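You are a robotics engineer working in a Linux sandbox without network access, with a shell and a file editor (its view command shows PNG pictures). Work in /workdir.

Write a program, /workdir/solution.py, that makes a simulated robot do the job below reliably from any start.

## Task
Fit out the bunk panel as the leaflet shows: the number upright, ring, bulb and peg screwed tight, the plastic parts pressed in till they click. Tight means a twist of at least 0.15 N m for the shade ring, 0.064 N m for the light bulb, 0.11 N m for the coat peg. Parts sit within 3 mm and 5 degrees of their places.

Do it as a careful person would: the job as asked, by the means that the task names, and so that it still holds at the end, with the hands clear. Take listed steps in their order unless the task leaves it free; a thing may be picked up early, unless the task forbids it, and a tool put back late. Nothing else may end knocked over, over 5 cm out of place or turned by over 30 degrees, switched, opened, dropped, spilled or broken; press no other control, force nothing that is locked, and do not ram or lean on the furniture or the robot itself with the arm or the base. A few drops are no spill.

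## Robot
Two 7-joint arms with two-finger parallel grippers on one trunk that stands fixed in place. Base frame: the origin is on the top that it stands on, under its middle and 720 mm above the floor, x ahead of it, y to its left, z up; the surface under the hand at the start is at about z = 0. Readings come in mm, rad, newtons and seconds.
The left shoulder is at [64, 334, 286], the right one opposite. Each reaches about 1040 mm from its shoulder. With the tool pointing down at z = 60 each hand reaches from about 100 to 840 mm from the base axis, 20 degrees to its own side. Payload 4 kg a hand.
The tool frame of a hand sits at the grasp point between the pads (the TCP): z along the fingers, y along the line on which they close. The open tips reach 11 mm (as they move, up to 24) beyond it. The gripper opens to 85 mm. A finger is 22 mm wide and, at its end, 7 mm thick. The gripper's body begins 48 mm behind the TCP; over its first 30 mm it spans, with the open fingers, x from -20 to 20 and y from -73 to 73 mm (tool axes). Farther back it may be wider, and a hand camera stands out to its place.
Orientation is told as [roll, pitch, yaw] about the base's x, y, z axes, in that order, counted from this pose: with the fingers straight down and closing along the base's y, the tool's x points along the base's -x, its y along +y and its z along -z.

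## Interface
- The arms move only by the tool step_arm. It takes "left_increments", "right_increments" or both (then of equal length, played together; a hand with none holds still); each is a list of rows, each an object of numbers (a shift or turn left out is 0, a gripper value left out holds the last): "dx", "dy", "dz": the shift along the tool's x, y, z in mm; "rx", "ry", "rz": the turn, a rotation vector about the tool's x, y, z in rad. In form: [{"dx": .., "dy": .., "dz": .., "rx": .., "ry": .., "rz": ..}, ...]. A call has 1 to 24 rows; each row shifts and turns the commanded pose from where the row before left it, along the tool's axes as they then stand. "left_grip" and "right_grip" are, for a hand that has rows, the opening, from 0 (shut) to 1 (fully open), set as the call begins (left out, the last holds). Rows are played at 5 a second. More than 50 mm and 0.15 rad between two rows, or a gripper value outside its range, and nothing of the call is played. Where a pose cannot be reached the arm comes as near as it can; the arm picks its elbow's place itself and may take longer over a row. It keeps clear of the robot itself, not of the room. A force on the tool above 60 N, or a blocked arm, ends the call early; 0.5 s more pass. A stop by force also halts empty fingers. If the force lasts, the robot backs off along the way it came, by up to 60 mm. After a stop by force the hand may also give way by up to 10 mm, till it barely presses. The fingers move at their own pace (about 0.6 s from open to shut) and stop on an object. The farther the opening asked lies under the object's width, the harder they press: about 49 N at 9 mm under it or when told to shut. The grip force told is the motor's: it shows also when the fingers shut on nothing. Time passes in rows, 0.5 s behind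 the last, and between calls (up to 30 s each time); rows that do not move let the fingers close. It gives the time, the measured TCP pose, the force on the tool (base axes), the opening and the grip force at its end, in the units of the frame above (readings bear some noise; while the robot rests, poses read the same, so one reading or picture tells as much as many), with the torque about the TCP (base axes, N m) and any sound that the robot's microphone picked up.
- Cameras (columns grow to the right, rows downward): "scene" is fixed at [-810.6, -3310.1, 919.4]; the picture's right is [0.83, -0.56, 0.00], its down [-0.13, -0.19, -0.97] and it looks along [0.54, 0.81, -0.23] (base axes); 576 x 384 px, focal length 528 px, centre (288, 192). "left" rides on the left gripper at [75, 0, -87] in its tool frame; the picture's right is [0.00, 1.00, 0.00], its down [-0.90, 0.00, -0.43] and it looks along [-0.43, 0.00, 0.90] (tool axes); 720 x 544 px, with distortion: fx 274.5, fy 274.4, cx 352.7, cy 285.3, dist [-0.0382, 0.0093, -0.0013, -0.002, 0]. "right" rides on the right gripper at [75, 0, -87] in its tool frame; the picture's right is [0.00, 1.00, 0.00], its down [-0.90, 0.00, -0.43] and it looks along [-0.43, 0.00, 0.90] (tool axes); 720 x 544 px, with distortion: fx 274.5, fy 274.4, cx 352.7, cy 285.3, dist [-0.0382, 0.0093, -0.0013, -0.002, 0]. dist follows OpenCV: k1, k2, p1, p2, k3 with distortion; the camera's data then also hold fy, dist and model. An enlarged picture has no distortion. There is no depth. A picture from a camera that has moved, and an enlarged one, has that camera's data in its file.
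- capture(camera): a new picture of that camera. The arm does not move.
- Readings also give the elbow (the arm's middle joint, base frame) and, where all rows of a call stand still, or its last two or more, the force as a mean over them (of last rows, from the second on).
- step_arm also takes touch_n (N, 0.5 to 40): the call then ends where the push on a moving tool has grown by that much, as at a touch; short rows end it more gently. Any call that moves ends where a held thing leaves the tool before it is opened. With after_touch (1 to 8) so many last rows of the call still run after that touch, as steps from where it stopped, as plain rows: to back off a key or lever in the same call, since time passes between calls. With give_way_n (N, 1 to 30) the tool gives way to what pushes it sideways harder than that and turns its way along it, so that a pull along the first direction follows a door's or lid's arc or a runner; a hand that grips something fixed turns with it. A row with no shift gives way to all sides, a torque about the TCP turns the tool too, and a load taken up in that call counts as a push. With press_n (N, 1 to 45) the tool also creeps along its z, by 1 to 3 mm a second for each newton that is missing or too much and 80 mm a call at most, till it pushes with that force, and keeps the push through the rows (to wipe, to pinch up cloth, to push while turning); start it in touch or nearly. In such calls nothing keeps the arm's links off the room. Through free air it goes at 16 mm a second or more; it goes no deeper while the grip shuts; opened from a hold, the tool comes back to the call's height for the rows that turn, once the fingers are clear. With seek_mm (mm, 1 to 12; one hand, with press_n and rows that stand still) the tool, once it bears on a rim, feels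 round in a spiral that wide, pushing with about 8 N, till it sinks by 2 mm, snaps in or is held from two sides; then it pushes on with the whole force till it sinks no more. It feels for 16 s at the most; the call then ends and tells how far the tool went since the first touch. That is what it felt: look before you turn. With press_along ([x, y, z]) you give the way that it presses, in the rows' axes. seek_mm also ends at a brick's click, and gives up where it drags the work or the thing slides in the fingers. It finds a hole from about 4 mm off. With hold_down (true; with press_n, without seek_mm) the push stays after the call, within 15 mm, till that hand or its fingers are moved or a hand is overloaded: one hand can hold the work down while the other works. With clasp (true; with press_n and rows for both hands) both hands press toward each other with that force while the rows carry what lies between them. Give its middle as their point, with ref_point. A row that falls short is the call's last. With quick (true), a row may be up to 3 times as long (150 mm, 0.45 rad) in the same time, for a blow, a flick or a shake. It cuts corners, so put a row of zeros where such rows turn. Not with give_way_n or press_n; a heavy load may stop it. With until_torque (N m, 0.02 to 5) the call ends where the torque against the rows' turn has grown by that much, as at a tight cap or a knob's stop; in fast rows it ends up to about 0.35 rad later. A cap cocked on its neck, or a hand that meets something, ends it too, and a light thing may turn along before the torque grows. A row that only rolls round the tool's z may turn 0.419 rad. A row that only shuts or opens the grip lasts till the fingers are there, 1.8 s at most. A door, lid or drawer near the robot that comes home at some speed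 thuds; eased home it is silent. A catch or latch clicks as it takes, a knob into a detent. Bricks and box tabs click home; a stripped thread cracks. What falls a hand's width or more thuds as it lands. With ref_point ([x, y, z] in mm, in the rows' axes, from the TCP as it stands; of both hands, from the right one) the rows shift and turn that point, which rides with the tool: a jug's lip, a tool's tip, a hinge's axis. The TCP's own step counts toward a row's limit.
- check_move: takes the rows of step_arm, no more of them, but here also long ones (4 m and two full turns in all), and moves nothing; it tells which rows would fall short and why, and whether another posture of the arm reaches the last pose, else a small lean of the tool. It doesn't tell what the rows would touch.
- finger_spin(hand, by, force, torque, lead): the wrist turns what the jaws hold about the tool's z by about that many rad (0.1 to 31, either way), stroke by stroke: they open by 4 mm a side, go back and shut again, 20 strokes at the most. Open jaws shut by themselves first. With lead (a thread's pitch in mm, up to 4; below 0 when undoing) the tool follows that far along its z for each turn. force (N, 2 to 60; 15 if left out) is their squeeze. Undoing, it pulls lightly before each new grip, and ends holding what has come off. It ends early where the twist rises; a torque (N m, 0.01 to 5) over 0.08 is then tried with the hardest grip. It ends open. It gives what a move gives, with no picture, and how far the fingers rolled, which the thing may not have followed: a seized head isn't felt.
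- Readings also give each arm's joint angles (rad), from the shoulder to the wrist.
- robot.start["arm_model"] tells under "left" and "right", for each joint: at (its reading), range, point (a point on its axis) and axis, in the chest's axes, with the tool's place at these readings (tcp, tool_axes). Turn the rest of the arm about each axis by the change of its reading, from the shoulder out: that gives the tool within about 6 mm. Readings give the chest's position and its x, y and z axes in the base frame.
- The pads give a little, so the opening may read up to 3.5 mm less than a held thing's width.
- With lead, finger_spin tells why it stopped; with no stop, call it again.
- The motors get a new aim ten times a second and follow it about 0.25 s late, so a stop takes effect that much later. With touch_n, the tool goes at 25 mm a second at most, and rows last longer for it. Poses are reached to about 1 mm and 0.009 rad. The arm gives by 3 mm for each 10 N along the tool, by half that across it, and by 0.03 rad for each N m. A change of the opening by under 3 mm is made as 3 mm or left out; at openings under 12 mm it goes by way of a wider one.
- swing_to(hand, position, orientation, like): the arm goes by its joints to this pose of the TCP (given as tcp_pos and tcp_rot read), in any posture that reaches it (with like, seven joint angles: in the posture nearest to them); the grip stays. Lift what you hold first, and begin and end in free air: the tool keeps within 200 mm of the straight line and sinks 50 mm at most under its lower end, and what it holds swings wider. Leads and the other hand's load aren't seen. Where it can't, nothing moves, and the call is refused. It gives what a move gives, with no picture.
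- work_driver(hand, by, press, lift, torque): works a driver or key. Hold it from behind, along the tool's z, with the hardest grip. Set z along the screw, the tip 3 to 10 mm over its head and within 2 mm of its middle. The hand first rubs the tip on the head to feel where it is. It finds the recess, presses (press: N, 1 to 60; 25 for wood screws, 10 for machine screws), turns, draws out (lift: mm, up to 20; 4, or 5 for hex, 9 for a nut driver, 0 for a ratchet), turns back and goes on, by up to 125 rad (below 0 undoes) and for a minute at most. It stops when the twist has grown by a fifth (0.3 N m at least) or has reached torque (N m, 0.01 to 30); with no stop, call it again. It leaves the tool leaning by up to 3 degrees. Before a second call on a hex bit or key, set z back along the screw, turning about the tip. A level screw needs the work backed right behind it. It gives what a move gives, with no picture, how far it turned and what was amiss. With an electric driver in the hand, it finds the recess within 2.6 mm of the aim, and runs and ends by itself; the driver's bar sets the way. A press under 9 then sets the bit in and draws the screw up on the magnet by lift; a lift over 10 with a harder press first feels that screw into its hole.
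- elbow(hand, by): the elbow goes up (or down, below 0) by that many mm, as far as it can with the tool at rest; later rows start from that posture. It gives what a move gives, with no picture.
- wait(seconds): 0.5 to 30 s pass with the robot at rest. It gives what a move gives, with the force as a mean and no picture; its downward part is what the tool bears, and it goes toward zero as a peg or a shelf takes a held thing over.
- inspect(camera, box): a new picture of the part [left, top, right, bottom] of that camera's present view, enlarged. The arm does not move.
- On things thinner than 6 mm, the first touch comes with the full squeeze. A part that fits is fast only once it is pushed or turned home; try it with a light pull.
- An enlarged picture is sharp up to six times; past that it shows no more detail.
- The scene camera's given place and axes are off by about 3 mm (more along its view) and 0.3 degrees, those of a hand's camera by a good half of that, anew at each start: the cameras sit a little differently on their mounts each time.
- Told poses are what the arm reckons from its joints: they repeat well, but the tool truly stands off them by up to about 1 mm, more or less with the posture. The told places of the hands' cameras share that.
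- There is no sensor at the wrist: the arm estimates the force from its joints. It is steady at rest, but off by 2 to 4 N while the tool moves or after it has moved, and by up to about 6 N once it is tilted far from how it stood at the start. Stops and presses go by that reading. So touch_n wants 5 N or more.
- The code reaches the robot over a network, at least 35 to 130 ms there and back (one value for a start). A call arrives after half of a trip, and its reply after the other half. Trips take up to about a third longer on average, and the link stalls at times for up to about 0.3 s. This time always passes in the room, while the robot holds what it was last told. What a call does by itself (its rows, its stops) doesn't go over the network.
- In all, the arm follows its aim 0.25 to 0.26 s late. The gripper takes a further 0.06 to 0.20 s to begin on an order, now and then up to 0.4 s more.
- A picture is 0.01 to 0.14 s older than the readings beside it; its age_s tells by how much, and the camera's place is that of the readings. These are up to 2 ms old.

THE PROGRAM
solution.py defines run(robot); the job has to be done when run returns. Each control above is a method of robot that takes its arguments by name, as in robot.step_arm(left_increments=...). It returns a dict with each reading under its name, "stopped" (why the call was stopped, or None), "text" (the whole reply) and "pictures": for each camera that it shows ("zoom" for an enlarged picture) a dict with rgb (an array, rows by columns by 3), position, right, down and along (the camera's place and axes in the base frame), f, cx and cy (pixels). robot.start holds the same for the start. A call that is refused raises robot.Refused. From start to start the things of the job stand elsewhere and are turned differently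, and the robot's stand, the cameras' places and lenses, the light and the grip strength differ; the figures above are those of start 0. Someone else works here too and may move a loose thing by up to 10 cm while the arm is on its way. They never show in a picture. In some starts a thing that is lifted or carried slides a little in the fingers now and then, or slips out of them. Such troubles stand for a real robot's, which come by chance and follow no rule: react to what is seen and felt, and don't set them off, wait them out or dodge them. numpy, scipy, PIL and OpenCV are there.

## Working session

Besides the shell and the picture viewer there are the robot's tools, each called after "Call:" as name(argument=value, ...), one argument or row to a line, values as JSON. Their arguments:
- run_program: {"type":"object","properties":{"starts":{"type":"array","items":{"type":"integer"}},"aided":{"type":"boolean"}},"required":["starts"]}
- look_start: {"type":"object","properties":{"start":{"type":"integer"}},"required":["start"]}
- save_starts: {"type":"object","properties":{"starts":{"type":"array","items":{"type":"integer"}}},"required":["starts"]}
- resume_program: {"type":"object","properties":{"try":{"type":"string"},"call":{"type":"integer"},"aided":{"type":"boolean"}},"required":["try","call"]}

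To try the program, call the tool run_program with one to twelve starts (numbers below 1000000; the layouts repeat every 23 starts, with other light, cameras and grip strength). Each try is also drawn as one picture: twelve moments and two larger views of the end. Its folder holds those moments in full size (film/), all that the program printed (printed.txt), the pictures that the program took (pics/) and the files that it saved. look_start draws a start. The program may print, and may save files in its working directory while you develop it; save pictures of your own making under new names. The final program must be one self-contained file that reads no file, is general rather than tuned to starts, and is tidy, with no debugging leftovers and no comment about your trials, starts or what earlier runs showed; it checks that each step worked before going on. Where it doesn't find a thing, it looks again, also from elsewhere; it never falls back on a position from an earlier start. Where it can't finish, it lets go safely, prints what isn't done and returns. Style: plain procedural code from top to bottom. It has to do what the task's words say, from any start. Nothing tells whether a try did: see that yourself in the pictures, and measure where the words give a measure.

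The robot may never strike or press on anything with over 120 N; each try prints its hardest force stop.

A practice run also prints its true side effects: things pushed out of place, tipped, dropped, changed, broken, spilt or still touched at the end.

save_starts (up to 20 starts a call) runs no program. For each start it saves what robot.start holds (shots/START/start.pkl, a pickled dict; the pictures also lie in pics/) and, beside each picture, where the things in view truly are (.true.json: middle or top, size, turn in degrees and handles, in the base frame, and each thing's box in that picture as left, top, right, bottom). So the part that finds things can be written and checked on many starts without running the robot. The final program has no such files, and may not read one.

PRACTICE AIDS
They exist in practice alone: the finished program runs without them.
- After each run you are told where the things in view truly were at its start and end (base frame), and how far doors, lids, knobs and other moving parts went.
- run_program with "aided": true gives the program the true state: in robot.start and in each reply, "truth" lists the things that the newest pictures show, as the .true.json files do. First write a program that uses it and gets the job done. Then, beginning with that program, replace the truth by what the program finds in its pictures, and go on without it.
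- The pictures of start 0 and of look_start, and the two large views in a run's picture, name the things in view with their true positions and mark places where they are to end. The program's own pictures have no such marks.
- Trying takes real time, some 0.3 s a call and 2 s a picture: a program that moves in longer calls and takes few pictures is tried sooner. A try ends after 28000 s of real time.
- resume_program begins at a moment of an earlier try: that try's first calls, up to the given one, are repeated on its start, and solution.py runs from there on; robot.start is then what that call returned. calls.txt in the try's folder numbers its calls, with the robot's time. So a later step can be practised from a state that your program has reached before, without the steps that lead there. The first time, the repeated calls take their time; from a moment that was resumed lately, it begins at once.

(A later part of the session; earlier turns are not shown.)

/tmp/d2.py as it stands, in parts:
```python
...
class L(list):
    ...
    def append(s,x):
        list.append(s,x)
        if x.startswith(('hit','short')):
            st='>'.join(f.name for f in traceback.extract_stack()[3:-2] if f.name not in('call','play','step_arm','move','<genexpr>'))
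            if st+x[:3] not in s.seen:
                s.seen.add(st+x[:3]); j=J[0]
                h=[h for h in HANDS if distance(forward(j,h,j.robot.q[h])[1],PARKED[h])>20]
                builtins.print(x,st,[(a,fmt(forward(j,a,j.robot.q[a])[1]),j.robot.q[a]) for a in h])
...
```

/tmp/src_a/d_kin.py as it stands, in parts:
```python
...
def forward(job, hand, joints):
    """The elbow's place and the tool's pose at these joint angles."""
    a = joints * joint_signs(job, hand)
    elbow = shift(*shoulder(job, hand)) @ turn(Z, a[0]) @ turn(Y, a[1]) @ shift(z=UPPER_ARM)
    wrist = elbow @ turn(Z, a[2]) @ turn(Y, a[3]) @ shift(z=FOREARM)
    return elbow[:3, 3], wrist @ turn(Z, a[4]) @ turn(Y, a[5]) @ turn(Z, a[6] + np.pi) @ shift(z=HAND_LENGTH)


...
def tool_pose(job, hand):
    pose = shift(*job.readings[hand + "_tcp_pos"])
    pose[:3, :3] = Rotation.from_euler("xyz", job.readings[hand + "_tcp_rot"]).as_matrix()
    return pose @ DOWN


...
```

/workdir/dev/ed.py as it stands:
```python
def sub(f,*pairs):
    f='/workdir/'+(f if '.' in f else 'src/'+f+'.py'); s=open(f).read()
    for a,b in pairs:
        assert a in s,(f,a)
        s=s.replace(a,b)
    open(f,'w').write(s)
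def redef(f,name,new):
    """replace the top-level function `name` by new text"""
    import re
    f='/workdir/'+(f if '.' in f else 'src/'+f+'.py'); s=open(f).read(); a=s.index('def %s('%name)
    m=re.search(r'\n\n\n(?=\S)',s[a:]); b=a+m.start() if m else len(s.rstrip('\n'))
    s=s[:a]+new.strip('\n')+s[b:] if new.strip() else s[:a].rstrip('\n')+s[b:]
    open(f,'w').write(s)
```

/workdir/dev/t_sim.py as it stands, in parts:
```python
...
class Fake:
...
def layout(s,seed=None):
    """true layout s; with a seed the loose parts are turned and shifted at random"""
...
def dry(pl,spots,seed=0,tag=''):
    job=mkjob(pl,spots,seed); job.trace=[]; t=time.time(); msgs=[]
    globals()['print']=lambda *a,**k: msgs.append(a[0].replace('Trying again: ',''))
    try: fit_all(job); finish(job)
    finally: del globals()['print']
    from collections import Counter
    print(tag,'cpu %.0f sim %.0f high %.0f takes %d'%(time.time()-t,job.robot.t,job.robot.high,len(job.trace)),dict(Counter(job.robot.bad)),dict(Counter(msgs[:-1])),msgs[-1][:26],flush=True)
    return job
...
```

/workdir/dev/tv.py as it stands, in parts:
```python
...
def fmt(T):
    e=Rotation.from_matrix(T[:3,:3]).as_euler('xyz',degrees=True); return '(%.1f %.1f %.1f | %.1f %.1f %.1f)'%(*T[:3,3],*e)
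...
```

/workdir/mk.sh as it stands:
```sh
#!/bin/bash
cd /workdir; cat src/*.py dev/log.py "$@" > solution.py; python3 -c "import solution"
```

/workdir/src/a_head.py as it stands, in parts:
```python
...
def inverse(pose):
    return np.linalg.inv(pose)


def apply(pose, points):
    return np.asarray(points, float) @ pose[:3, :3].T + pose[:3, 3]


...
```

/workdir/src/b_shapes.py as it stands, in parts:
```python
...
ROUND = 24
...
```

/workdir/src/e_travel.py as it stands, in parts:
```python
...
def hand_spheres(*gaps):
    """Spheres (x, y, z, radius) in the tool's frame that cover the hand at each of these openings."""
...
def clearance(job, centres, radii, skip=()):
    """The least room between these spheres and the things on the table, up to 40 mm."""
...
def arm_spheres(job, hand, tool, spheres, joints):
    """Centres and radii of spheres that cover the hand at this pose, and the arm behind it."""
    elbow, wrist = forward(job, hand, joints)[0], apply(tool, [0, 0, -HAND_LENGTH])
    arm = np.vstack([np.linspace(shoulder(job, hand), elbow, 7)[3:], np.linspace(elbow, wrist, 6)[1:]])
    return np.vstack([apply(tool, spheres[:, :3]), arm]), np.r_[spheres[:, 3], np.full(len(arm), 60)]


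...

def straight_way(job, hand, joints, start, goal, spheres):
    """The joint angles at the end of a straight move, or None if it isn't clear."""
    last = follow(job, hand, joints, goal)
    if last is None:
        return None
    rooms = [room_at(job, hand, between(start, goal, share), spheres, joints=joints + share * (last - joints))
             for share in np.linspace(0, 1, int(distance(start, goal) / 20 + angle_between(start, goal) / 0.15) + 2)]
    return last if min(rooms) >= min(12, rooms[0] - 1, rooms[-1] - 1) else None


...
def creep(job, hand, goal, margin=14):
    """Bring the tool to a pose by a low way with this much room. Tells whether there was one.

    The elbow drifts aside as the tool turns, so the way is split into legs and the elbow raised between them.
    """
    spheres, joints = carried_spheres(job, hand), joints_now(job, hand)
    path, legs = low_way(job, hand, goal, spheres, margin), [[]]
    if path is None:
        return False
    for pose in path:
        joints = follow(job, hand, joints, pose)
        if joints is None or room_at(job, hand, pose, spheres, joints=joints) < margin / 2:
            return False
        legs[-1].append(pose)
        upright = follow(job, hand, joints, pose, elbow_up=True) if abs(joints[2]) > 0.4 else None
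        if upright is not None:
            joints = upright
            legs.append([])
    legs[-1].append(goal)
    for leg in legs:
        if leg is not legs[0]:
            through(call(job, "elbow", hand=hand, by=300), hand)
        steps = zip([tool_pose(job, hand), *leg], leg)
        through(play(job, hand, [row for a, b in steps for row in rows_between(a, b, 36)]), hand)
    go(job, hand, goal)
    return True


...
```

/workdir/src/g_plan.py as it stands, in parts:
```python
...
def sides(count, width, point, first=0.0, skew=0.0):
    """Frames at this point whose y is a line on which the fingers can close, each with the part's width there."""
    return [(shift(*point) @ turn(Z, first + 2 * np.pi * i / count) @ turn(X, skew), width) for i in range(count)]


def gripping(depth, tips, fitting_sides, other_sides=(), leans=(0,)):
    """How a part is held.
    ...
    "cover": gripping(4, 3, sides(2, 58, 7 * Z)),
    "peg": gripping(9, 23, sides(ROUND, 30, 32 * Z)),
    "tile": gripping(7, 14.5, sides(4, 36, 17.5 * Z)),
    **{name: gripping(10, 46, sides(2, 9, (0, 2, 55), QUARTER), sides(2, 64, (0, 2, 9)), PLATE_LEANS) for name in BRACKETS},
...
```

View /workdir/v/a.png

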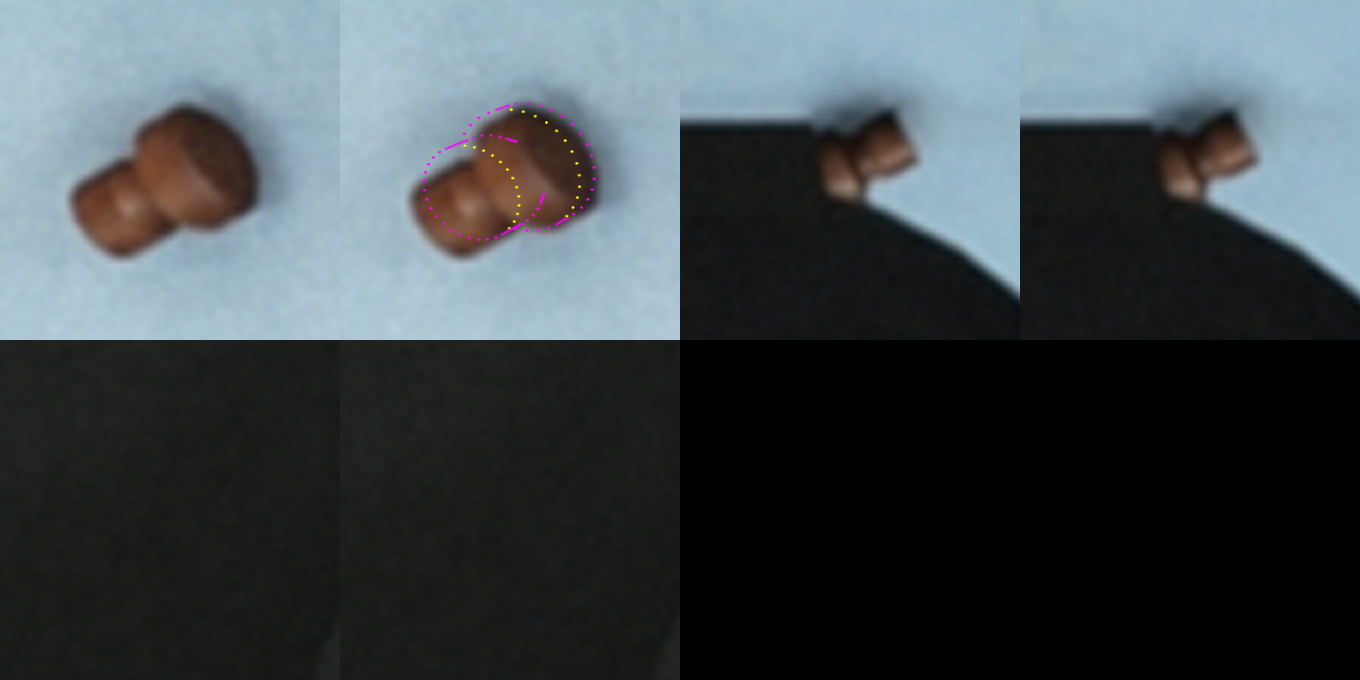

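```bash
cd /workdir; export OMP_NUM_THREADS=1; cat > /tmp/e.py <<'E'
exec(open('/workdir/dev/ed.py').read())
sub('g_plan',('gripping(9, 23, sides(ROUND, 30, 32 * Z)),','gripping(9, 23, sides(ROUND, 30, 32 * Z), sides(12, 22, 7 * Z)),'),
 ('gripping(7, 14.5, sides(4, 36, 17.5 * Z)),','gripping(7, 14.5, sides(4, 36, 17.5 * Z), sides(4, 28, 6 * Z)),'))
E
python3 /tmp/e.py; cat > /tmp/k5.py <<'E'
import sys; A=sys.argv[1:]; sys.argv=['x']
exec(open('/workdir/dev/t_sim.py').read())
import traceback
_c=Fake.check
def check(s,h,q):
    n=len(s.bad); _c(s,h,q)
    if len(s.bad)>n:
        job=s.job; T=forward(job,h,q)[1]; c,r=arm_spheres(job,h,T,hand_spheres(round(s.gap[h])),q)
        w={k:round(clearance(SimpleNamespace(places={k:v}),c,r)) for k,v in job.places.items()}
        f=round(clearance(SimpleNamespace(places={}),c,r))
        i=np.argmin([clearance(job,c[i:i+1],r[i:i+1],[s.name]) for i in range(len(c))])
        sys.stdout.write('%s %s %s fixt %d %s sphere %s r%d\n'%(s.bad[-1],[f.name for f in traceback.extract_stack()[-11:-4]],fmt(T),f,{k:v for k,v in w.items() if v<min(0,f)},apply(inverse(T),c[i]).round(),r[i]))
Fake.check=check
for a in A:
    s,_,seed=a.partition(':'); dry(*layout(int(s),int(seed or 0)),seed=int(seed or 0)+int(s),tag=a)
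E
(python3 /tmp/k5.py 7 5 > /tmp/s1.txt 2>&1 & python3 /tmp/k5.py 12 > /tmp/s2.txt 2>&1; wait); cat /tmp/s1.txt /tmp/s2.txt | cut -c1-300
```

```text
hit-10(blue module) ['set_down', 'bring_down', 'line_up', 'line_up', 'travel', 'creep', 'creep'] (93.6 -9.2 117.6 | 180.0 30.0 11.7) fixt -5 {} sphere [-10. -21.  23.] r1
7 cpu 34 sim 1076 high 131 takes 23 {'hit-10(blue module)': 1} {} All parts are fitted.
5 cpu 44 sim 1183 high 132 takes 24 {'rrt18': 2} {} All parts are fitted.
hit-5(holder) ['seat_part', 'bring_down', 'line_up', 'line_up', 'travel', 'creep', 'creep'] (132.3 -196.7 172.4 | 179.9 -0.0 -19.8) fixt -3 {} sphere [  0.  50. -68.] r23
hit-10(holder) ['seat_part', 'bring_down', 'line_up', 'line_up', 'travel', 'creep', 'creep'] (132.3 -196.7 207.1 | 179.9 -0.0 -19.8) fixt -5 {} sphere [  0.  50. -68.] r23
hit-10(holder) ['seat_part', 'bring_down', 'line_up', 'line_up', 'travel', 'creep', 'creep'] (132.5 -198.0 241.5 | 179.9 -0.0 -19.8) fixt -6 {} sphere [ -0.  50. -68.] r23
hit-10(holder) ['seat_part', 'bring_down', 'line_up', 'line_up', 'travel', 'creep', 'creep'] (132.5 -198.0 276.2 | 179.9 -0.0 -19.8) fixt -6 {} sphere [  0.  50. -68.] r23
12 cpu 46 sim 1153 high 261 takes 26 {'hit-5(holder)': 1, 'hit-10(holder)': 3, 'rrt18': 2} {} All parts are fitted.
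```

```bash
cd /workdir; export OMP_NUM_THREADS=1; cat > /tmp/e.py <<'E'
exec(open('/workdir/dev/ed.py').read())
sub('e_travel',('def straight_way(job, hand, joints, start, goal, spheres):','def straight_way(job, hand, joints, start, goal, spheres, margin=12):'),
('min(rooms) >= min(12, rooms[0]','min(rooms) >= min(margin, rooms[0]'),
('''    if path is None:
        return False
    for pose in path:''','''    if path is None or straight_way(job, hand, joints, tool_pose(job, hand), path[0], spheres, 3) is None:
        return False
    for pose in path:'''),
('''    legs[-1].append(goal)
''','''    if straight_way(job, hand, joints, path[-1], goal, spheres, 3) is None:
        return False
    legs[-1].append(goal)
'''))
E
python3 /tmp/e.py; (timeout 570 python3 dev/t_sim.py 7 0 1 2 3 4 6 8 9 10 11 > /tmp/s1.txt 2>&1 & timeout 570 python3 dev/t_sim.py 12 13 14 15 16 17 18 19 20 21 22 > /tmp/s2.txt 2>&1; wait); cat /tmp/s1.txt /tmp/s2.txt | cut -c1-260
```

```text
7 cpu 34 sim 1079 high 131 takes 23 {'LADENblufly0': 1} {} All parts are fitted.
0 cpu 32 sim 1065 high 97 takes 23 {} {} All parts are fitted.
1 cpu 43 sim 1207 high 99 takes 25 {'rrt18': 4} {} All parts are fitted.
2 cpu 54 sim 1168 high 313 takes 25 {'rrt18': 4, 'LADENpegfly340': 1, 'LADENpegfly220': 1, 'LADENtilrrt12': 1} {} All parts are fitted.
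3 cpu 29 sim 1035 high 133 takes 20 {'rrt18': 1} {} All parts are fitted.
4 cpu 37 sim 1189 high 99 takes 24 {'rrt18': 1} {} All parts are fitted.
6 cpu 26 sim 1044 high 97 takes 22 {'rrt18': 2, 'LADENorafly70': 1} {} All parts are fitted.
8 cpu 36 sim 1122 high 139 takes 25 {'LADENbulfly170': 1, 'rrt18': 2} {} All parts are fitted.
9 cpu 44 sim 1121 high 98 takes 22 {'rrt18': 3} {} All parts are fitted.
10 cpu 43 sim 1083 high 97 takes 23 {'rrt18': 1} {} All parts are fitted.
11 cpu 26 sim 951 high 97 takes 18 {'rrt18': 3} {} All parts are fitted.
12 cpu 46 sim 1148 high 120 takes 26 {'LADENholfly170': 1, 'rrt18': 2} {} All parts are fitted.
13 cpu 34 sim 1113 high 474 takes 23 {'rrt18': 2, 'LADENblurrt18': 1} {} All parts are fitted.
14 cpu 45 sim 1196 high 253 takes 25 {'rrt18': 1, 'LADENblafly280': 1} {} All parts are fitted.
15 cpu 38 sim 1144 high 95 takes 24 {'rrt18': 1} {} All parts are fitted.
16 cpu 34 sim 1125 high 97 takes 22 {'rrt18': 1} {} All parts are fitted.
17 cpu 45 sim 1231 high 97 takes 26 {'rrt18': 5} {} All parts are fitted.
18 cpu 27 sim 1055 high 126 takes 21 {'rrt18': 1} {} All parts are fitted.
19 cpu 35 sim 1143 high 277 takes 24 {'rrt18': 1} {} All parts are fitted.
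20 cpu 45 sim 1122 high 97 takes 24 {'rrt18': 1} {} All parts are fitted.
21 cpu 33 sim 1138 high 97 takes 24 {'rrt18': 4} {} All parts are fitted.
22 cpu 26 sim 1007 high 127 takes 19 {'rrt18': 4} {} All parts are fitted.
```

```bash
cd /workdir; ./mk.sh; rm -rf /tmp/src_b; cp -r src /tmp/src_b; wc -l solution.py; df -h /workdir | tail -1
```

```text
2183 solution.py
/dev/vda        252G  4.0G   78G   5% /
```

Call:
run_program(
  starts=[70,71,72,73,74,75,76,77,78,79,80,81],
)

```text
start 70: the program ran to its end; ended at 1504 s after 673 calls; force stops 0; side effects: none; picture: runs/028_start70/film.png
truly, at the start (base frame, mm): bunk panel middle [300.0, 202.0, 18.0], turned 96.0 degrees; lamp shade middle [552.0, -42.0, 7.0], turned 161.0 degrees; shelf bracket middle [221.0, 570.0, 40.0], turned -86.0 degrees; shelf bracket middle [227.0, 490.0, 40.0], turned -86.0 degrees; phone ledge middle [316.0, 506.0, 38.0], turned -86.0 degrees; lamp holder middle [300.0, -40.0, 24.0], turned -69.0 degrees; shade ring middle [105.0, 687.0, 11.0], turned 125.0 degrees; light bulb middle [225.0, -170.0, 18.0], turned -95.0 degrees; module frame middle [123.0, -62.0, 9.0], turned -151.0 degrees; touch switch module middle [399.0, -220.0, 12.0], turned 41.0 degrees; wide port module middle [295.0, -115.0, 12.0], turned 73.0 degrees; slim port module middle [145.0, 56.0, 12.0], turned 88.0 degrees; cover plate middle [75.0, -195.0, 6.0], turned -12.0 degrees; bed number tile middle [322.0, -297.0, 12.0], turned 59.0 degrees; coat peg middle [417.0, 398.0, 14.0], turned -117.0 degrees; slotted block middle [266.0, 503.0, 9.0], turned -86.0 degrees
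truly, at the end (base frame, mm): bunk panel middle [300.0, 201.0, 18.0], turned 95.0 degrees; lamp shade middle [263.0, 98.0, 39.0], turned -172.0 degrees; shelf bracket middle [360.0, 121.0, 45.0], turned 95.0 degrees; shelf bracket middle [344.0, 290.0, 45.0], turned 95.0 degrees; phone ledge middle [336.0, 204.0, 58.0], turned 95.0 degrees; lamp holder middle [263.0, 99.0, 34.0], turned -85.0 degrees; shade ring middle [263.0, 99.0, 45.0], turned -12.0 degrees; light bulb middle [263.0, 99.0, 76.0], turned -38.0 degrees; touch switch module middle [248.0, 239.0, 29.0], turned 95.0 degrees; wide port module middle [245.0, 268.0, 29.0], turned 95.0 degrees; slim port module middle [243.0, 297.0, 29.0], turned 95.0 degrees; cover plate middle [245.0, 268.0, 33.0], turned 95.0 degrees; bed number tile middle [253.0, 168.0, 24.0], turned 95.0 degrees; coat peg middle [378.0, 208.0, 44.0], turned 28.0 degrees; slotted block middle [266.0, 503.0, 9.0], turned -86.0 degrees
All parts are fitted.

start 71: the program ran to its end; ended at 1583 s after 695 calls; force stops 0; side effects: none; picture: runs/028_start71/film.png
truly, at the start (base frame, mm): bunk panel middle [241.0, 107.0, 18.0], turned -21.0 degrees; lamp shade middle [380.0, -414.0, 7.0], turned 113.0 degrees; shelf bracket middle [213.0, 517.0, 40.0], turned -86.0 degrees; shelf bracket middle [218.0, 437.0, 40.0], turned -86.0 degrees; phone ledge middle [307.0, 453.0, 38.0], turned -86.0 degrees; lamp holder middle [172.0, -400.0, 24.0], turned -68.0 degrees; shade ring middle [321.0, 650.0, 11.0], turned -2.0 degrees; light bulb middle [266.0, -146.0, 18.0], turned -68.0 degrees; module frame middle [119.0, -127.0, 9.0], turned -62.0 degrees; touch switch module middle [354.0, -181.0,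 12.0], turned -179.0 degrees; wide port module middle [509.0, -77.0, 12.0], turned 31.0 degrees; slim port module middle [527.0, -232.0, 12.0], turned -63.0 degrees; cover plate middle [245.0, -270.0, 6.0], turned 87.0 degrees; bed number tile middle [34.0, -236.0, 12.0], turned -91.0 degrees; slotted block middle [257.0, 450.0, 9.0], turned -86.0 degrees; bulb stand middle [375.0, -107.0, 11.0], turned -90.0 degrees
truly, at the end (base frame, mm): bunk panel middle [240.0, 107.0, 18.0], turned -20.0 degrees; lamp shade middle [165.0, 184.0, 39.0], turned -177.0 degrees; shelf bracket middle [142.0, 88.0, 45.0], turned -20.0 degrees; shelf bracket middle [302.0, 29.0, 45.0], turned -20.0 degrees; phone ledge middle [228.0, 74.0, 58.0], turned -20.0 degrees; lamp holder middle [165.0, 184.0, 34.0], turned -20.0 degrees; shade ring middle [165.0, 184.0, 45.0], turned -34.0 degrees; light bulb middle [165.0, 184.0, 76.0], turned -76.0 degrees; module frame middle [325.0, 127.0, 19.0], turned -20.0 degrees; touch switch module middle [298.0, 137.0, 29.0], turned -20.0 degrees; wide port module middle [325.0, 127.0, 29.0], turned -21.0 degrees; slim port module middle [352.0, 117.0, 29.0], turned 159.0 degrees; cover plate middle [325.0, 127.0, 33.0], turned 159.0 degrees; bed number tile middle [232.0, 164.0, 24.0], turned -20.0 degrees; coat peg middle [213.0, 34.0, 44.0], turned -137.0 degrees; slotted block middle [258.0, 450.0, 9.0], turned -86.0 degrees
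Trying again: the right arm did not get through (stopped in row 3 (right hand): the held thing left the tool; the commanded pose is now the measured one).
Trying again: the black module met something.
All parts are fitted.

start 72: the program ran to its end; ended at 1469 s after 630 calls; force stops 0; side effects: none; picture: runs/028_start72/film.png
truly, at the start (base frame, mm): bunk panel middle [295.0, 200.0, 18.0], turned -90.0 degrees; lamp shade middle [406.0, -305.0, 7.0], turned -67.0 degrees; shelf bracket middle [181.0, 574.0, 40.0], turned -80.0 degrees; shelf bracket middle [194.0, 495.0, 40.0], turned -80.0 degrees; phone ledge middle [281.0, 521.0, 38.0], turned -80.0 degrees; lamp holder middle [501.0, -215.0, 24.0], turned 163.0 degrees; shade ring middle [517.0, 590.0, 11.0], turned -102.0 degrees; light bulb middle [115.0, 125.0, 18.0], turned -88.0 degrees; module frame middle [164.0, -27.0, 9.0], turned 59.0 degrees; touch switch module middle [256.0, 7.0, 12.0], turned 55.0 degrees; wide port module middle [561.0, -89.0, 12.0], turned -28.0 degrees; slim port module middle [303.0, -112.0, 12.0], turned -34.0 degrees; cover plate middle [97.0, -172.0, 6.0], turned 46.0 degrees; bed number tile middle [323.0, -195.0, 12.0], turned 21.0 degrees; coat peg middle [462.0, 461.0, 14.0], turned 164.0 degrees; bulb stand middle [375.0, -7.0, 11.0], turned -90.0 degrees
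truly, at the end (base frame, mm): bunk panel middle [295.0, 200.0, 18.0], turned -90.0 degrees; lamp shade middle [341.0, 297.0, 39.0], turned -1.0 degrees; shelf bracket middle [243.0, 285.0, 45.0], turned -91.0 degrees; shelf bracket middle [242.0, 115.0, 45.0], turned -91.0 degrees; phone ledge middle [258.0, 200.0, 58.0], turned -91.0 degrees; lamp holder middle [341.0, 298.0, 34.0], turned 180.0 degrees; shade ring middle [341.0, 298.0, 45.0], turned -137.0 degrees; light bulb middle [341.0, 298.0, 76.0], turned -80.0 degrees; module frame middle [342.0, 128.0, 19.0], turned -90.0 degrees; touch switch module middle [342.0, 157.0, 29.0], turned 90.0 degrees; wide port module middle [342.0, 128.0, 29.0], turned -90.0 degrees; slim port module middle [342.0, 99.0, 29.0], turned -90.0 degrees; cover plate middle [342.0, 128.0, 33.0], turned 90.0 degrees; bed number tile middle [345.0, 228.0, 24.0], turned -91.0 degrees; coat peg middle [217.0, 200.0, 44.0], turned 25.0 degrees; slotted block middle [232.0, 512.0, 9.0], turned -80.0 degrees
All parts are fitted.

start 73: the program ran to its end; ended at 1519 s after 690 calls; force stops 0; side effects: none; picture: runs/028_start73/film.png
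truly, at the start (base frame, mm): bunk panel middle [273.0, 123.0, 18.0], turned -2.0 degrees; lamp shade middle [533.0, -315.0, 7.0], turned 118.0 degrees; shelf bracket middle [334.0, 472.0, 40.0], turned -106.0 degrees; shelf bracket middle [312.0, 396.0, 40.0], turned -106.0 degrees; phone ledge middle [402.0, 381.0, 38.0], turned -106.0 degrees; lamp holder middle [313.0, -401.0, 24.0], turned -81.0 degrees; shade ring middle [61.0, 493.0, 11.0], turned -168.0 degrees; light bulb middle [291.0, -35.0, 18.0], turned 148.0 degrees; module frame middle [200.0, -172.0, 9.0], turned -131.0 degrees; touch switch module middle [205.0, -35.0, 12.0], turned -2.0 degrees; wide port module middle [446.0, -250.0, 12.0], turned 4.0 degrees; slim port module middle [440.0, -103.0, 12.0], turned 6.0 degrees; cover plate middle [195.0, -338.0, 6.0], turned -49.0 degrees; bed number tile middle [298.0, -188.0, 12.0], turned 177.0 degrees; coat peg middle [138.0, 500.0, 14.0], turned -98.0 degrees; leaflet middle [608.0, 132.0, 133.0], turned -92.0 degrees
truly, at the end (base frame, mm): bunk panel middle [273.0, 123.0, 18.0], turned -2.0 degrees; lamp shade middle [177.0, 172.0, 39.0], turned -167.0 degrees; shelf bracket middle [186.0, 74.0, 45.0], turned -2.0 degrees; shelf bracket middle [356.0, 68.0, 45.0], turned -2.0 degrees; phone ledge middle [272.0, 86.0, 58.0], turned -2.0 degrees; lamp holder middle [177.0, 172.0, 34.0], turned -2.0 degrees; shade ring middle [177.0, 172.0, 45.0], turned -163.0 degrees; light bulb middle [177.0, 172.0, 76.0], turned -78.0 degrees; module frame middle [347.0, 168.0, 19.0], turned -2.0 degrees; touch switch module middle [318.0, 169.0, 29.0], turned -3.0 degrees; wide port module middle [347.0, 168.0, 29.0], turned 178.0 degrees; slim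 port module middle [376.0, 167.0, 29.0], turned -2.0 degrees; cover plate middle [347.0, 168.0, 33.0], turned -2.0 degrees; bed number tile middle [247.0, 174.0, 24.0], turned -3.0 degrees; coat peg middle [270.0, 45.0, 44.0], turned -117.0 degrees; slotted block middle [354.0, 394.0, 9.0], turned -106.0 degrees
Trying again: no way to take the cover.
All parts are fitted.

start 74: the program ran to its end; ended at 1350 s after 585 calls; force stops 0; side effects: none; picture: runs/028_start74/film.png
truly, at the start (base frame, mm): bunk panel middle [340.0, 214.0, 18.0], turned -91.0 degrees; lamp shade middle [357.0, -100.0, 7.0], turned 50.0 degrees; shelf bracket middle [278.0, 614.0, 40.0], turned -85.0 degrees; shelf bracket middle [284.0, 534.0, 40.0], turned -85.0 degrees; phone ledge middle [373.0, 551.0, 38.0], turned -85.0 degrees; lamp holder middle [264.0, -308.0, 24.0], turned 118.0 degrees; shade ring middle [435.0, 735.0, 11.0], turned 23.0 degrees; light bulb middle [349.0, -199.0, 18.0], turned 126.0 degrees; module frame middle [119.0, 86.0, 9.0], turned -114.0 degrees; touch switch module middle [280.0, -64.0, 12.0], turned -80.0 degrees; wide port module middle [114.0, -68.0, 12.0], turned -41.0 degrees; slim port module middle [185.0, -103.0, 12.0], turned -156.0 degrees; cover plate middle [71.0, -160.0, 6.0], turned 145.0 degrees; bed number tile middle [343.0, -306.0, 12.0], turned -65.0 degrees; coat peg middle [113.0, 561.0, 14.0], turned -154.0 degrees; slotted block middle [323.0, 547.0, 9.0], turned -85.0 degrees
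truly, at the end (base frame, mm): bunk panel middle [337.0, 216.0, 18.0], turned -91.0 degrees; lamp shade middle [384.0, 312.0, 39.0], turned 101.0 degrees; shelf bracket middle [286.0, 301.0, 45.0], turned -91.0 degrees; shelf bracket middle [283.0, 131.0, 45.0], turned -91.0 degrees; phone ledge middle [300.0, 216.0, 58.0], turned -91.0 degrees; lamp holder middle [385.0, 313.0, 34.0], turned 179.0 degrees; shade ring middle [385.0, 313.0, 45.0], turned -31.0 degrees; light bulb middle [385.0, 313.0, 76.0], turned -89.0 degrees; module frame middle [383.0, 143.0, 19.0], turned -91.0 degrees; touch switch module middle [384.0, 172.0, 29.0], turned -92.0 degrees; wide port module middle [383.0, 143.0, 29.0], turned -92.0 degrees; slim port module middle [383.0, 114.0, 29.0], turned -91.0 degrees; cover plate middle [383.0, 143.0, 33.0], turned -91.0 degrees; bed number tile middle [387.0, 243.0, 24.0], turned -91.0 degrees; coat peg middle [259.0, 217.0, 44.0], turned -86.0 degrees; slotted block middle [323.0, 547.0, 9.0], turned -85.0 degrees
All parts are fitted.

start 75: the program ran to its end; ended at 1682 s after 748 calls; force stops 0; side effects: none; picture: runs/028_start75/film.png
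truly, at the start (base frame, mm): bunk panel middle [295.0, -100.0, 18.0], turned -90.0 degrees; lamp shade middle [406.0, -507.0, 7.0], turned -126.0 degrees; shelf bracket middle [209.0, 280.0, 40.0], turned -95.0 degrees; shelf bracket middle [202.0, 200.0, 40.0], turned -95.0 degrees; phone ledge middle [292.0, 202.0, 38.0], turned -95.0 degrees; lamp holder middle [441.0, -190.0, 24.0], turned 7.0 degrees; shade ring middle [146.0, 373.0, 11.0], turned -109.0 degrees; light bulb middle [499.0, -368.0, 18.0], turned 75.0 degrees; module frame middle [94.0, -481.0, 9.0], turned 80.0 degrees; touch switch module middle [198.0, -306.0, 12.0], turned 164.0 degrees; wide port module middle [263.0, -305.0, 15.0], turned -63.0 degrees; slim port module middle [388.0, -406.0, 12.0], turned -96.0 degrees; cover plate middle [211.0, -504.0, 6.0], turned -126.0 degrees; coat peg middle [407.0, 394.0, 14.0], turned -165.0 degrees; leaflet middle [581.0, -23.0, 133.0], turned -91.0 degrees; bulb stand middle [375.0, -307.0, 11.0], turned -90.0 degrees
truly, at the end (base frame, mm): bunk panel middle [295.0, -100.0, 18.0], turned -90.0 degrees; lamp shade middle [342.0, -3.0, 39.0], turned -43.0 degrees; shelf bracket middle [243.0, -15.0, 45.0], turned -90.0 degrees; shelf bracket middle [242.0, -185.0, 45.0], turned -90.0 degrees; phone ledge middle [259.0, -100.0, 58.0], turned -90.0 degrees; lamp holder middle [342.0, -2.0, 34.0], turned 0.0 degrees; shade ring middle [342.0, -2.0, 45.0], turned -107.0 degrees; light bulb middle [342.0, -2.0, 76.0], turned 47.0 degrees; touch switch module middle [343.0, -143.0, 29.0], turned -90.0 degrees; wide port module middle [343.0, -172.0, 29.0], turned -91.0 degrees; slim port module middle [343.0, -201.0, 29.0], turned -90.0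 degrees; cover plate middle [343.0, -172.0, 33.0], turned -90.0 degrees; bed number tile middle [345.0, -72.0, 24.0], turned -90.0 degrees; coat peg middle [217.0, -100.0, 44.0], turned 174.0 degrees; bulb stand middle [373.0, -306.0, 11.0], turned -90.0 degrees
Trying again: no way to take the ring.
Trying again: the right arm did not get through (stopped in row 20 (right hand): the held thing left the tool; the commanded pose is now the measured one).
Trying again: the left arm did not get through (stopped in row 6 (left hand): the held thing left the tool; the commanded pose is now the measured one).
All parts are fitted.

start 76: the program ran to its end; ended at 450 s after 185 calls; force stops 0; side effects: none; picture: runs/028_start76/film.png
truly, at the start (base frame, mm): bunk panel middle [301.0, 207.0, 18.0], turned -92.0 degrees; lamp shade middle [515.0, -152.0, 7.0], turned -146.0 degrees; shelf bracket middle [231.0, 577.0, 40.0], turned -89.0 degrees; shelf bracket middle [233.0, 497.0, 40.0], turned -89.0 degrees; phone ledge middle [323.0, 509.0, 38.0], turned -89.0 degrees; lamp holder middle [426.0, -284.0, 24.0], turned -116.0 degrees; shade ring middle [81.0, 569.0, 11.0], turned 166.0 degrees; light bulb middle [124.0, 118.0, 18.0], turned -13.0 degrees; module frame middle [13.0, -146.0, 9.0], turned -80.0 degrees; touch switch module middle [157.0, 15.0, 12.0], turned -93.0 degrees; slim port module middle [136.0, -236.0, 12.0], turned -120.0 degrees; cover plate middle [268.0, -91.0, 6.0], turned 58.0 degrees; bed number tile middle [265.0, -193.0, 12.0], turned -75.0 degrees; coat peg middle [404.0, 517.0, 14.0], turned -155.0 degrees; slotted block middle [273.0, 508.0, 9.0], turned -89.0 degrees; bulb stand middle [375.0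, -7.0, 11.0], turned -90.0 degrees
truly, at the end (base frame, mm): bunk panel middle [300.0, 208.0, 18.0], turned -92.0 degrees; lamp shade middle [515.0, -152.0, 7.0], turned -146.0 degrees; shelf bracket middle [231.0, 577.0, 40.0], turned -89.0 degrees; shelf bracket middle [233.0, 497.0, 40.0], turned -89.0 degrees; phone ledge middle [323.0, 509.0, 38.0], turned -89.0 degrees; lamp holder middle [499.0, 195.0, 21.0], turned -176.0 degrees; shade ring middle [81.0, 569.0, 11.0], turned 166.0 degrees; light bulb middle [124.0, 118.0, 18.0], turned -13.0 degrees; module frame middle [13.0, -146.0, 9.0], turned -80.0 degrees; touch switch module middle [157.0, 15.0, 12.0], turned -93.0 degrees; slim port module middle [136.0, -236.0, 12.0], turned -120.0 degrees; cover plate middle [268.0, -91.0, 6.0], turned 58.0 degrees; bed number tile middle [265.0, -193.0, 12.0], turned -75.0 degrees; coat peg middle [404.0, 517.0, 14.0], turned -155.0 degrees; slotted block middle [273.0, 508.0, 9.0], turned -89.0 degrees
Trying again: the right arm did not get through (stopped in row 24 (right hand): the held thing left the tool; the commanded pose is now the measured one).
Trying again: the fingers missed the holder.
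Trying again: the fingers missed the holder.
Trying again: the fingers missed the holder.
Trying again: no way to take the holder.
Trying again: no way to take the holder.
Trying again: no way to take the holder.
Trying again: no way to take the holder.
Trying again: no way to take the holder.
Trying again: no way to take the holder.
Trying again: no way to take the holder.
Trying again: no way to take the holder.
Trying again: no way to take the holder.
Trying again: no way to take the holder.
Not fitted: holder, shade, ring, bulb, frame, orange module, blue module, black module, cover, peg, tile, left bracket, right bracket, ledge.

start 77: the program ran to its end; ended at 1420 s after 650 calls; force stops 0; side effects: none; picture: runs/028_start77/film.png
truly, at the start (base frame, mm): bunk panel middle [295.0, 100.0, 18.0], turned -90.0 degrees; lamp shade middle [69.0, -156.0, 7.0], turned -142.0 degrees; shelf bracket middle [277.0, 463.0, 40.0], turned -76.0 degrees; shelf bracket middle [296.0, 385.0, 40.0], turned -76.0 degrees; phone ledge middle [381.0, 416.0, 38.0], turned -76.0 degrees; lamp holder middle [470.0, -198.0, 24.0], turned -108.0 degrees; shade ring middle [496.0, 595.0, 11.0], turned -96.0 degrees; light bulb middle [259.0, -126.0, 18.0], turned -120.0 degrees; module frame middle [101.0, 66.0, 9.0], turned 85.0 degrees; touch switch module middle [235.0, -226.0, 12.0], turned -5.0 degrees; wide port module middle [433.0, 34.0, 12.0], turned 104.0 degrees; slim port module middle [154.0, -129.0, 12.0], turned -72.0 degrees; cover plate middle [293.0, -411.0, 6.0], turned 147.0 degrees; bed number tile middle [347.0, -193.0, 12.0], turned -131.0 degrees; slotted block middle [333.0, 404.0, 9.0], turned -76.0 degrees; bulb stand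 middle [375.0, -107.0, 11.0], turned -90.0 degrees
truly, at the end (base frame, mm): bunk panel middle [293.0, 101.0, 18.0], turned -90.0 degrees; lamp shade middle [338.0, 200.0, 39.0], turned -133.0 degrees; shelf bracket middle [241.0, 187.0, 45.0], turned -90.0 degrees; shelf bracket middle [241.0, 17.0, 45.0], turned -90.0 degrees; phone ledge middle [257.0, 102.0, 58.0], turned -90.0 degrees; lamp holder middle [339.0, 199.0, 34.0], turned -90.0 degrees; shade ring middle [339.0, 199.0, 45.0], turned -163.0 degrees; light bulb middle [339.0, 199.0, 76.0], turned -145.0 degrees; module frame middle [342.0, 29.0, 19.0], turned -90.0 degrees; touch switch module middle [341.0, 58.0, 29.0], turned -89.0 degrees; wide port module middle [342.0, 29.0, 29.0], turned 90.0 degrees; slim port module middle [342.0, 0.0, 29.0], turned 90.0 degrees; cover plate middle [342.0, 29.0, 33.0], turned -90.0 degrees; bed number tile middle [343.0, 129.0, 24.0], turned -90.0 degrees; coat peg middle [215.0, 101.0, 44.0], turned 22.0 degrees; slotted block middle [332.0, 404.0, 9.0], turned -76.0 degrees
All parts are fitted.

start 78: the program ran to its end; ended at 1364 s after 594 calls; force stops 0; side effects: none; picture: runs/028_start78/film.png
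truly, at the start (base frame, mm): bunk panel middle [307.0, 199.0, 18.0], turned -87.0 degrees; lamp shade middle [533.0, -270.0, 7.0], turned 49.0 degrees; shelf bracket middle [153.0, 609.0, 40.0], turned -96.0 degrees; shelf bracket middle [145.0, 530.0, 40.0], turned -96.0 degrees; phone ledge middle [235.0, 530.0, 38.0], turned -96.0 degrees; lamp holder middle [498.0, -68.0, 24.0], turned -124.0 degrees; shade ring middle [492.0, 703.0, 11.0], turned 87.0 degrees; light bulb middle [249.0, -115.0, 18.0], turned 80.0 degrees; module frame middle [56.0, -151.0, 9.0], turned -28.0 degrees; touch switch module middle [106.0, 31.0, 12.0], turned -85.0 degrees; wide port module middle [428.0, -95.0, 12.0], turned 77.0 degrees; slim port module middle [135.0, 175.0, 12.0], turned 128.0 degrees; cover plate middle [271.0, -275.0, 6.0], turned -87.0 degrees; bed number tile middle [391.0, -232.0, 12.0], turned -7.0 degrees; coat peg middle [376.0, 524.0, 14.0], turned -19.0 degrees; leaflet middle [547.0, 276.0, 133.0], turned -89.0 degrees
truly, at the end (base frame, mm): bunk panel middle [307.0, 199.0, 18.0], turned -87.0 degrees; lamp shade middle [347.0, 299.0, 39.0], turned 96.0 degrees; shelf bracket middle [250.0, 282.0, 45.0], turned -87.0 degrees; shelf bracket middle [259.0, 112.0, 45.0], turned -87.0 degrees; phone ledge middle [271.0, 198.0, 58.0], turned -87.0 degrees; lamp holder middle [347.0, 300.0, 34.0], turned -87.0 degrees; shade ring middle [347.0, 300.0, 45.0], turned 24.0 degrees; light bulb middle [347.0, 300.0, 76.0], turned -84.0 degrees; touch switch module middle [357.0, 159.0, 29.0], turned 93.0 degrees; wide port module middle [358.0, 130.0, 29.0], turned -87.0 degrees; slim port module middle [360.0, 101.0, 29.0], turned -87.0 degrees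; cover plate middle [358.0, 130.0, 33.0], turned -87.0 degrees; bed number tile middle [355.0, 230.0, 24.0], turned -87.0 degrees; coat peg middle [229.0, 195.0, 44.0], turned 59.0 degrees; slotted block middle [186.0, 536.0, 9.0], turned -96.0 degrees; leaflet middle [547.0, 276.0, 133.0], turned -89.0 degrees
All parts are fitted.

start 79: the program ran to its end; ended at 1954 s after 892 calls; force stops 0; side effects: none; picture: runs/028_start79/film.png
truly, at the start (base frame, mm): bunk panel middle [299.0, -185.0, 18.0], turned -91.0 degrees; lamp shade middle [327.0, -636.0, 7.0], turned -134.0 degrees; shelf bracket middle [162.0, 188.0, 40.0], turned -90.0 degrees; shelf bracket middle [161.0, 108.0, 40.0], turned -90.0 degrees; phone ledge middle [252.0, 117.0, 38.0], turned -90.0 degrees; lamp holder middle [55.0, -430.0, 24.0], turned -20.0 degrees; shade ring middle [311.0, 281.0, 11.0], turned 153.0 degrees; light bulb middle [209.0, -387.0, 18.0], turned 114.0 degrees; module frame middle [449.0, -639.0, 9.0], turned -79.0 degrees; touch switch module middle [472.0, -486.0, 12.0], turned -18.0 degrees; wide port module middle [331.0, -485.0, 12.0], turned -170.0 degrees; slim port module middle [152.0, -120.0, 12.0], turned -83.0 degrees; cover plate middle [208.0, -614.0, 6.0], turned -94.0 degrees; bed number tile middle [125.0, -593.0, 12.0], turned 19.0 degrees; coat peg middle [351.0, 63.0, 14.0], turned -6.0 degrees; leaflet middle [573.0, -162.0, 133.0], turned -102.0 degrees
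truly, at the end (base frame, mm): bunk panel middle [298.0, -185.0, 18.0], turned -90.0 degrees; lamp shade middle [345.0, -88.0, 39.0], turned -64.0 degrees; shelf bracket middle [246.0, -99.0, 45.0], turned -90.0 degrees; shelf bracket middle [245.0, -269.0, 45.0], turned -90.0 degrees; phone ledge middle [261.0, -184.0, 58.0], turned -91.0 degrees; lamp holder middle [345.0, -87.0, 34.0], turned 0.0 degrees; shade ring middle [345.0, -87.0, 45.0], turned 125.0 degrees; light bulb middle [345.0, -87.0, 76.0], turned -103.0 degrees; module frame middle [345.0, -257.0, 19.0], turned -90.0 degrees; touch switch module middle [346.0, -228.0, 29.0], turned 89.0 degrees; wide port module middle [345.0, -257.0, 29.0], turned -90.0 degrees; slim port module middle [345.0, -286.0, 29.0], turned -90.0 degrees; cover plate middle [345.0, -257.0, 33.0], turned -91.0 degrees; bed number tile middle [348.0, -157.0, 24.0], turned -90.0 degrees; coat peg middle [220.0, -184.0, 44.0], turned 96.0 degrees; bulb stand middle [371.0, -407.0, 11.0], turned -89.0 degrees
Trying again: the right arm did not get through (stopped in row 14 (right hand): the held thing left the tool; the commanded pose is now the measured one).
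Trying again: the frame was not found.
Trying again: no way to take the frame.
Trying again: the frame was not found.
Trying again: the right arm did not get through (stopped in row 6 (right hand): the held thing left the tool; the commanded pose is now the measured one).
All parts are fitted.

start 80: the program ran to its end; ended at 1744 s after 779 calls; force stops 0; side effects: none; picture: runs/028_start80/film.png
truly, at the start (base frame, mm): bunk panel middle [295.0, 200.0, 18.0], turned -90.0 degrees; lamp shade middle [368.0, -160.0, 7.0], turned 62.0 degrees; shelf bracket middle [180.0, 575.0, 40.0], turned -95.0 degrees; shelf bracket middle [172.0, 495.0, 40.0], turned -95.0 degrees; phone ledge middle [263.0, 497.0, 38.0], turned -95.0 degrees; lamp holder middle [184.0, -69.0, 24.0], turned 38.0 degrees; shade ring middle [262.0, 698.0, 11.0], turned -117.0 degrees; light bulb middle [267.0, -21.0, 18.0], turned -90.0 degrees; module frame middle [66.0, 159.0, 9.0], turned -84.0 degrees; touch switch module middle [450.0, 119.0, 12.0], turned 66.0 degrees; wide port module middle [365.0, -78.0, 12.0], turned 112.0 degrees; slim port module middle [441.0, -88.0, 12.0], turned 1.0 degrees; cover plate middle [83.0, -175.0, 6.0], turned -26.0 degrees; bed number tile middle [507.0, -37.0, 12.0], turned 109.0 degrees; coat peg middle [527.0, 631.0, 14.0], turned -168.0 degrees; bulb stand middle [375.0, -7.0, 11.0], turned -90.0 degrees
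truly, at the end (base frame, mm): bunk panel middle [301.0, 207.0, 18.0], turned -89.0 degrees; lamp shade middle [344.0, 305.0, 39.0], turned 121.0 degrees; shelf bracket middle [247.0, 291.0, 45.0], turned -89.0 degrees; shelf bracket middle [250.0, 121.0, 45.0], turned -89.0 degrees; phone ledge middle [264.0, 206.0, 58.0], turned -89.0 degrees; lamp holder middle [345.0, 306.0, 34.0], turned 90.0 degrees; shade ring middle [345.0, 306.0, 45.0], turned 174.0 degrees; light bulb middle [345.0, 306.0, 76.0], turned -99.0 degrees; module frame middle [350.0, 136.0, 19.0], turned -89.0 degrees; touch switch module middle [349.0, 165.0, 29.0], turned -89.0 degrees; wide port module middle [350.0, 136.0, 29.0], turned 91.0 degrees; slim port module middle [350.0, 107.0, 29.0], turned -89.0 degrees; cover plate middle [350.0, 136.0, 33.0], turned 91.0 degrees; bed number tile middle [350.0, 236.0, 24.0], turned -89.0 degrees; coat peg middle [223.0, 205.0, 44.0], turned -70.0 degrees; slotted block middle [213.0, 501.0, 9.0], turned -95.0 degrees
Trying again: the left arm did not get through (stopped in row 10 (left hand): the held thing left the tool; the commanded pose is now the measured one).
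Trying again: the holder met something.
Trying again: the fingers missed the frame.
Trying again: the left arm did not get through (stopped in row 8 (left hand): the held thing left the tool; the commanded pose is now the measured one).
All parts are fitted.

start 81: the program ran to its end; ended at 1629 s after 742 calls; force stops 0; side effects: none; picture: runs/028_start81/film.png
truly, at the start (base frame, mm): bunk panel middle [345.0, -95.0, 18.0], turned -92.0 degrees; lamp shade middle [37.0, -430.0, 7.0], turned -179.0 degrees; shelf bracket middle [247.0, 299.0, 40.0], turned -108.0 degrees; shelf bracket middle [222.0, 223.0, 40.0], turned -108.0 degrees; phone ledge middle [311.0, 205.0, 38.0], turned -108.0 degrees; lamp holder middle [131.0, -198.0, 24.0], turned 50.0 degrees; shade ring middle [405.0, 445.0, 11.0], turned -86.0 degrees; light bulb middle [445.0, -315.0, 18.0], turned 74.0 degrees; module frame middle [280.0, -483.0, 9.0], turned -14.0 degrees; touch switch module middle [325.0, -382.0, 12.0], turned -1.0 degrees; wide port module middle [414.0, -437.0, 12.0], turned 4.0 degrees; slim port module middle [180.0, -39.0, 12.0], turned -3.0 degrees; cover plate middle [239.0, -333.0, 6.0], turned -95.0 degrees; bed number tile middle [327.0, -570.0, 12.0], turned 48.0 degrees; coat peg middle [555.0, 237.0, 14.0], turned -22.0 degrees; leaflet middle [598.0, -144.0, 133.0], turned -89.0 degrees
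truly, at the end (base frame, mm): bunk panel middle [343.0, -95.0, 18.0], turned -93.0 degrees; lamp shade middle [394.0, 0.0, 39.0], turned -45.0 degrees; shelf bracket middle [296.0, -8.0, 45.0], turned -93.0 degrees; shelf bracket middle [287.0, -177.0, 45.0], turned -93.0 degrees; phone ledge middle [308.0, -94.0, 58.0], turned -93.0 degrees; lamp holder middle [394.0, 1.0, 34.0], turned 87.0 degrees; shade ring middle [394.0, 1.0, 45.0], turned 175.0 degrees; light bulb middle [394.0, 1.0, 76.0], turned -47.0 degrees; module frame middle [388.0, -169.0, 19.0], turned -93.0 degrees; touch switch module middle [389.0, -140.0, 29.0], turned -93.0 degrees; wide port module middle [388.0, -169.0, 29.0], turned 87.0 degrees; slim port module middle [386.0, -198.0, 29.0], turned 87.0 degrees; cover plate middle [388.0, -169.0, 33.0], turned -93.0 degrees; bed number tile middle [395.0, -69.0, 24.0], turned -93.0 degrees; coat peg middle [266.0, -91.0, 44.0], turned 17.0 degrees; bulb stand middle [375.0, -306.0, 11.0], turned -90.0 degrees
Trying again: the fingers missed the ring.
Trying again: the right arm did not get through (stopped in row 15 (right hand): the held thing left the tool; the commanded pose is now the measured one).
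Trying again: the right arm did not get through (stopped in row 3 (right hand): the held thing left the tool; the commanded pose is now the measured one).
All parts are fitted.
```

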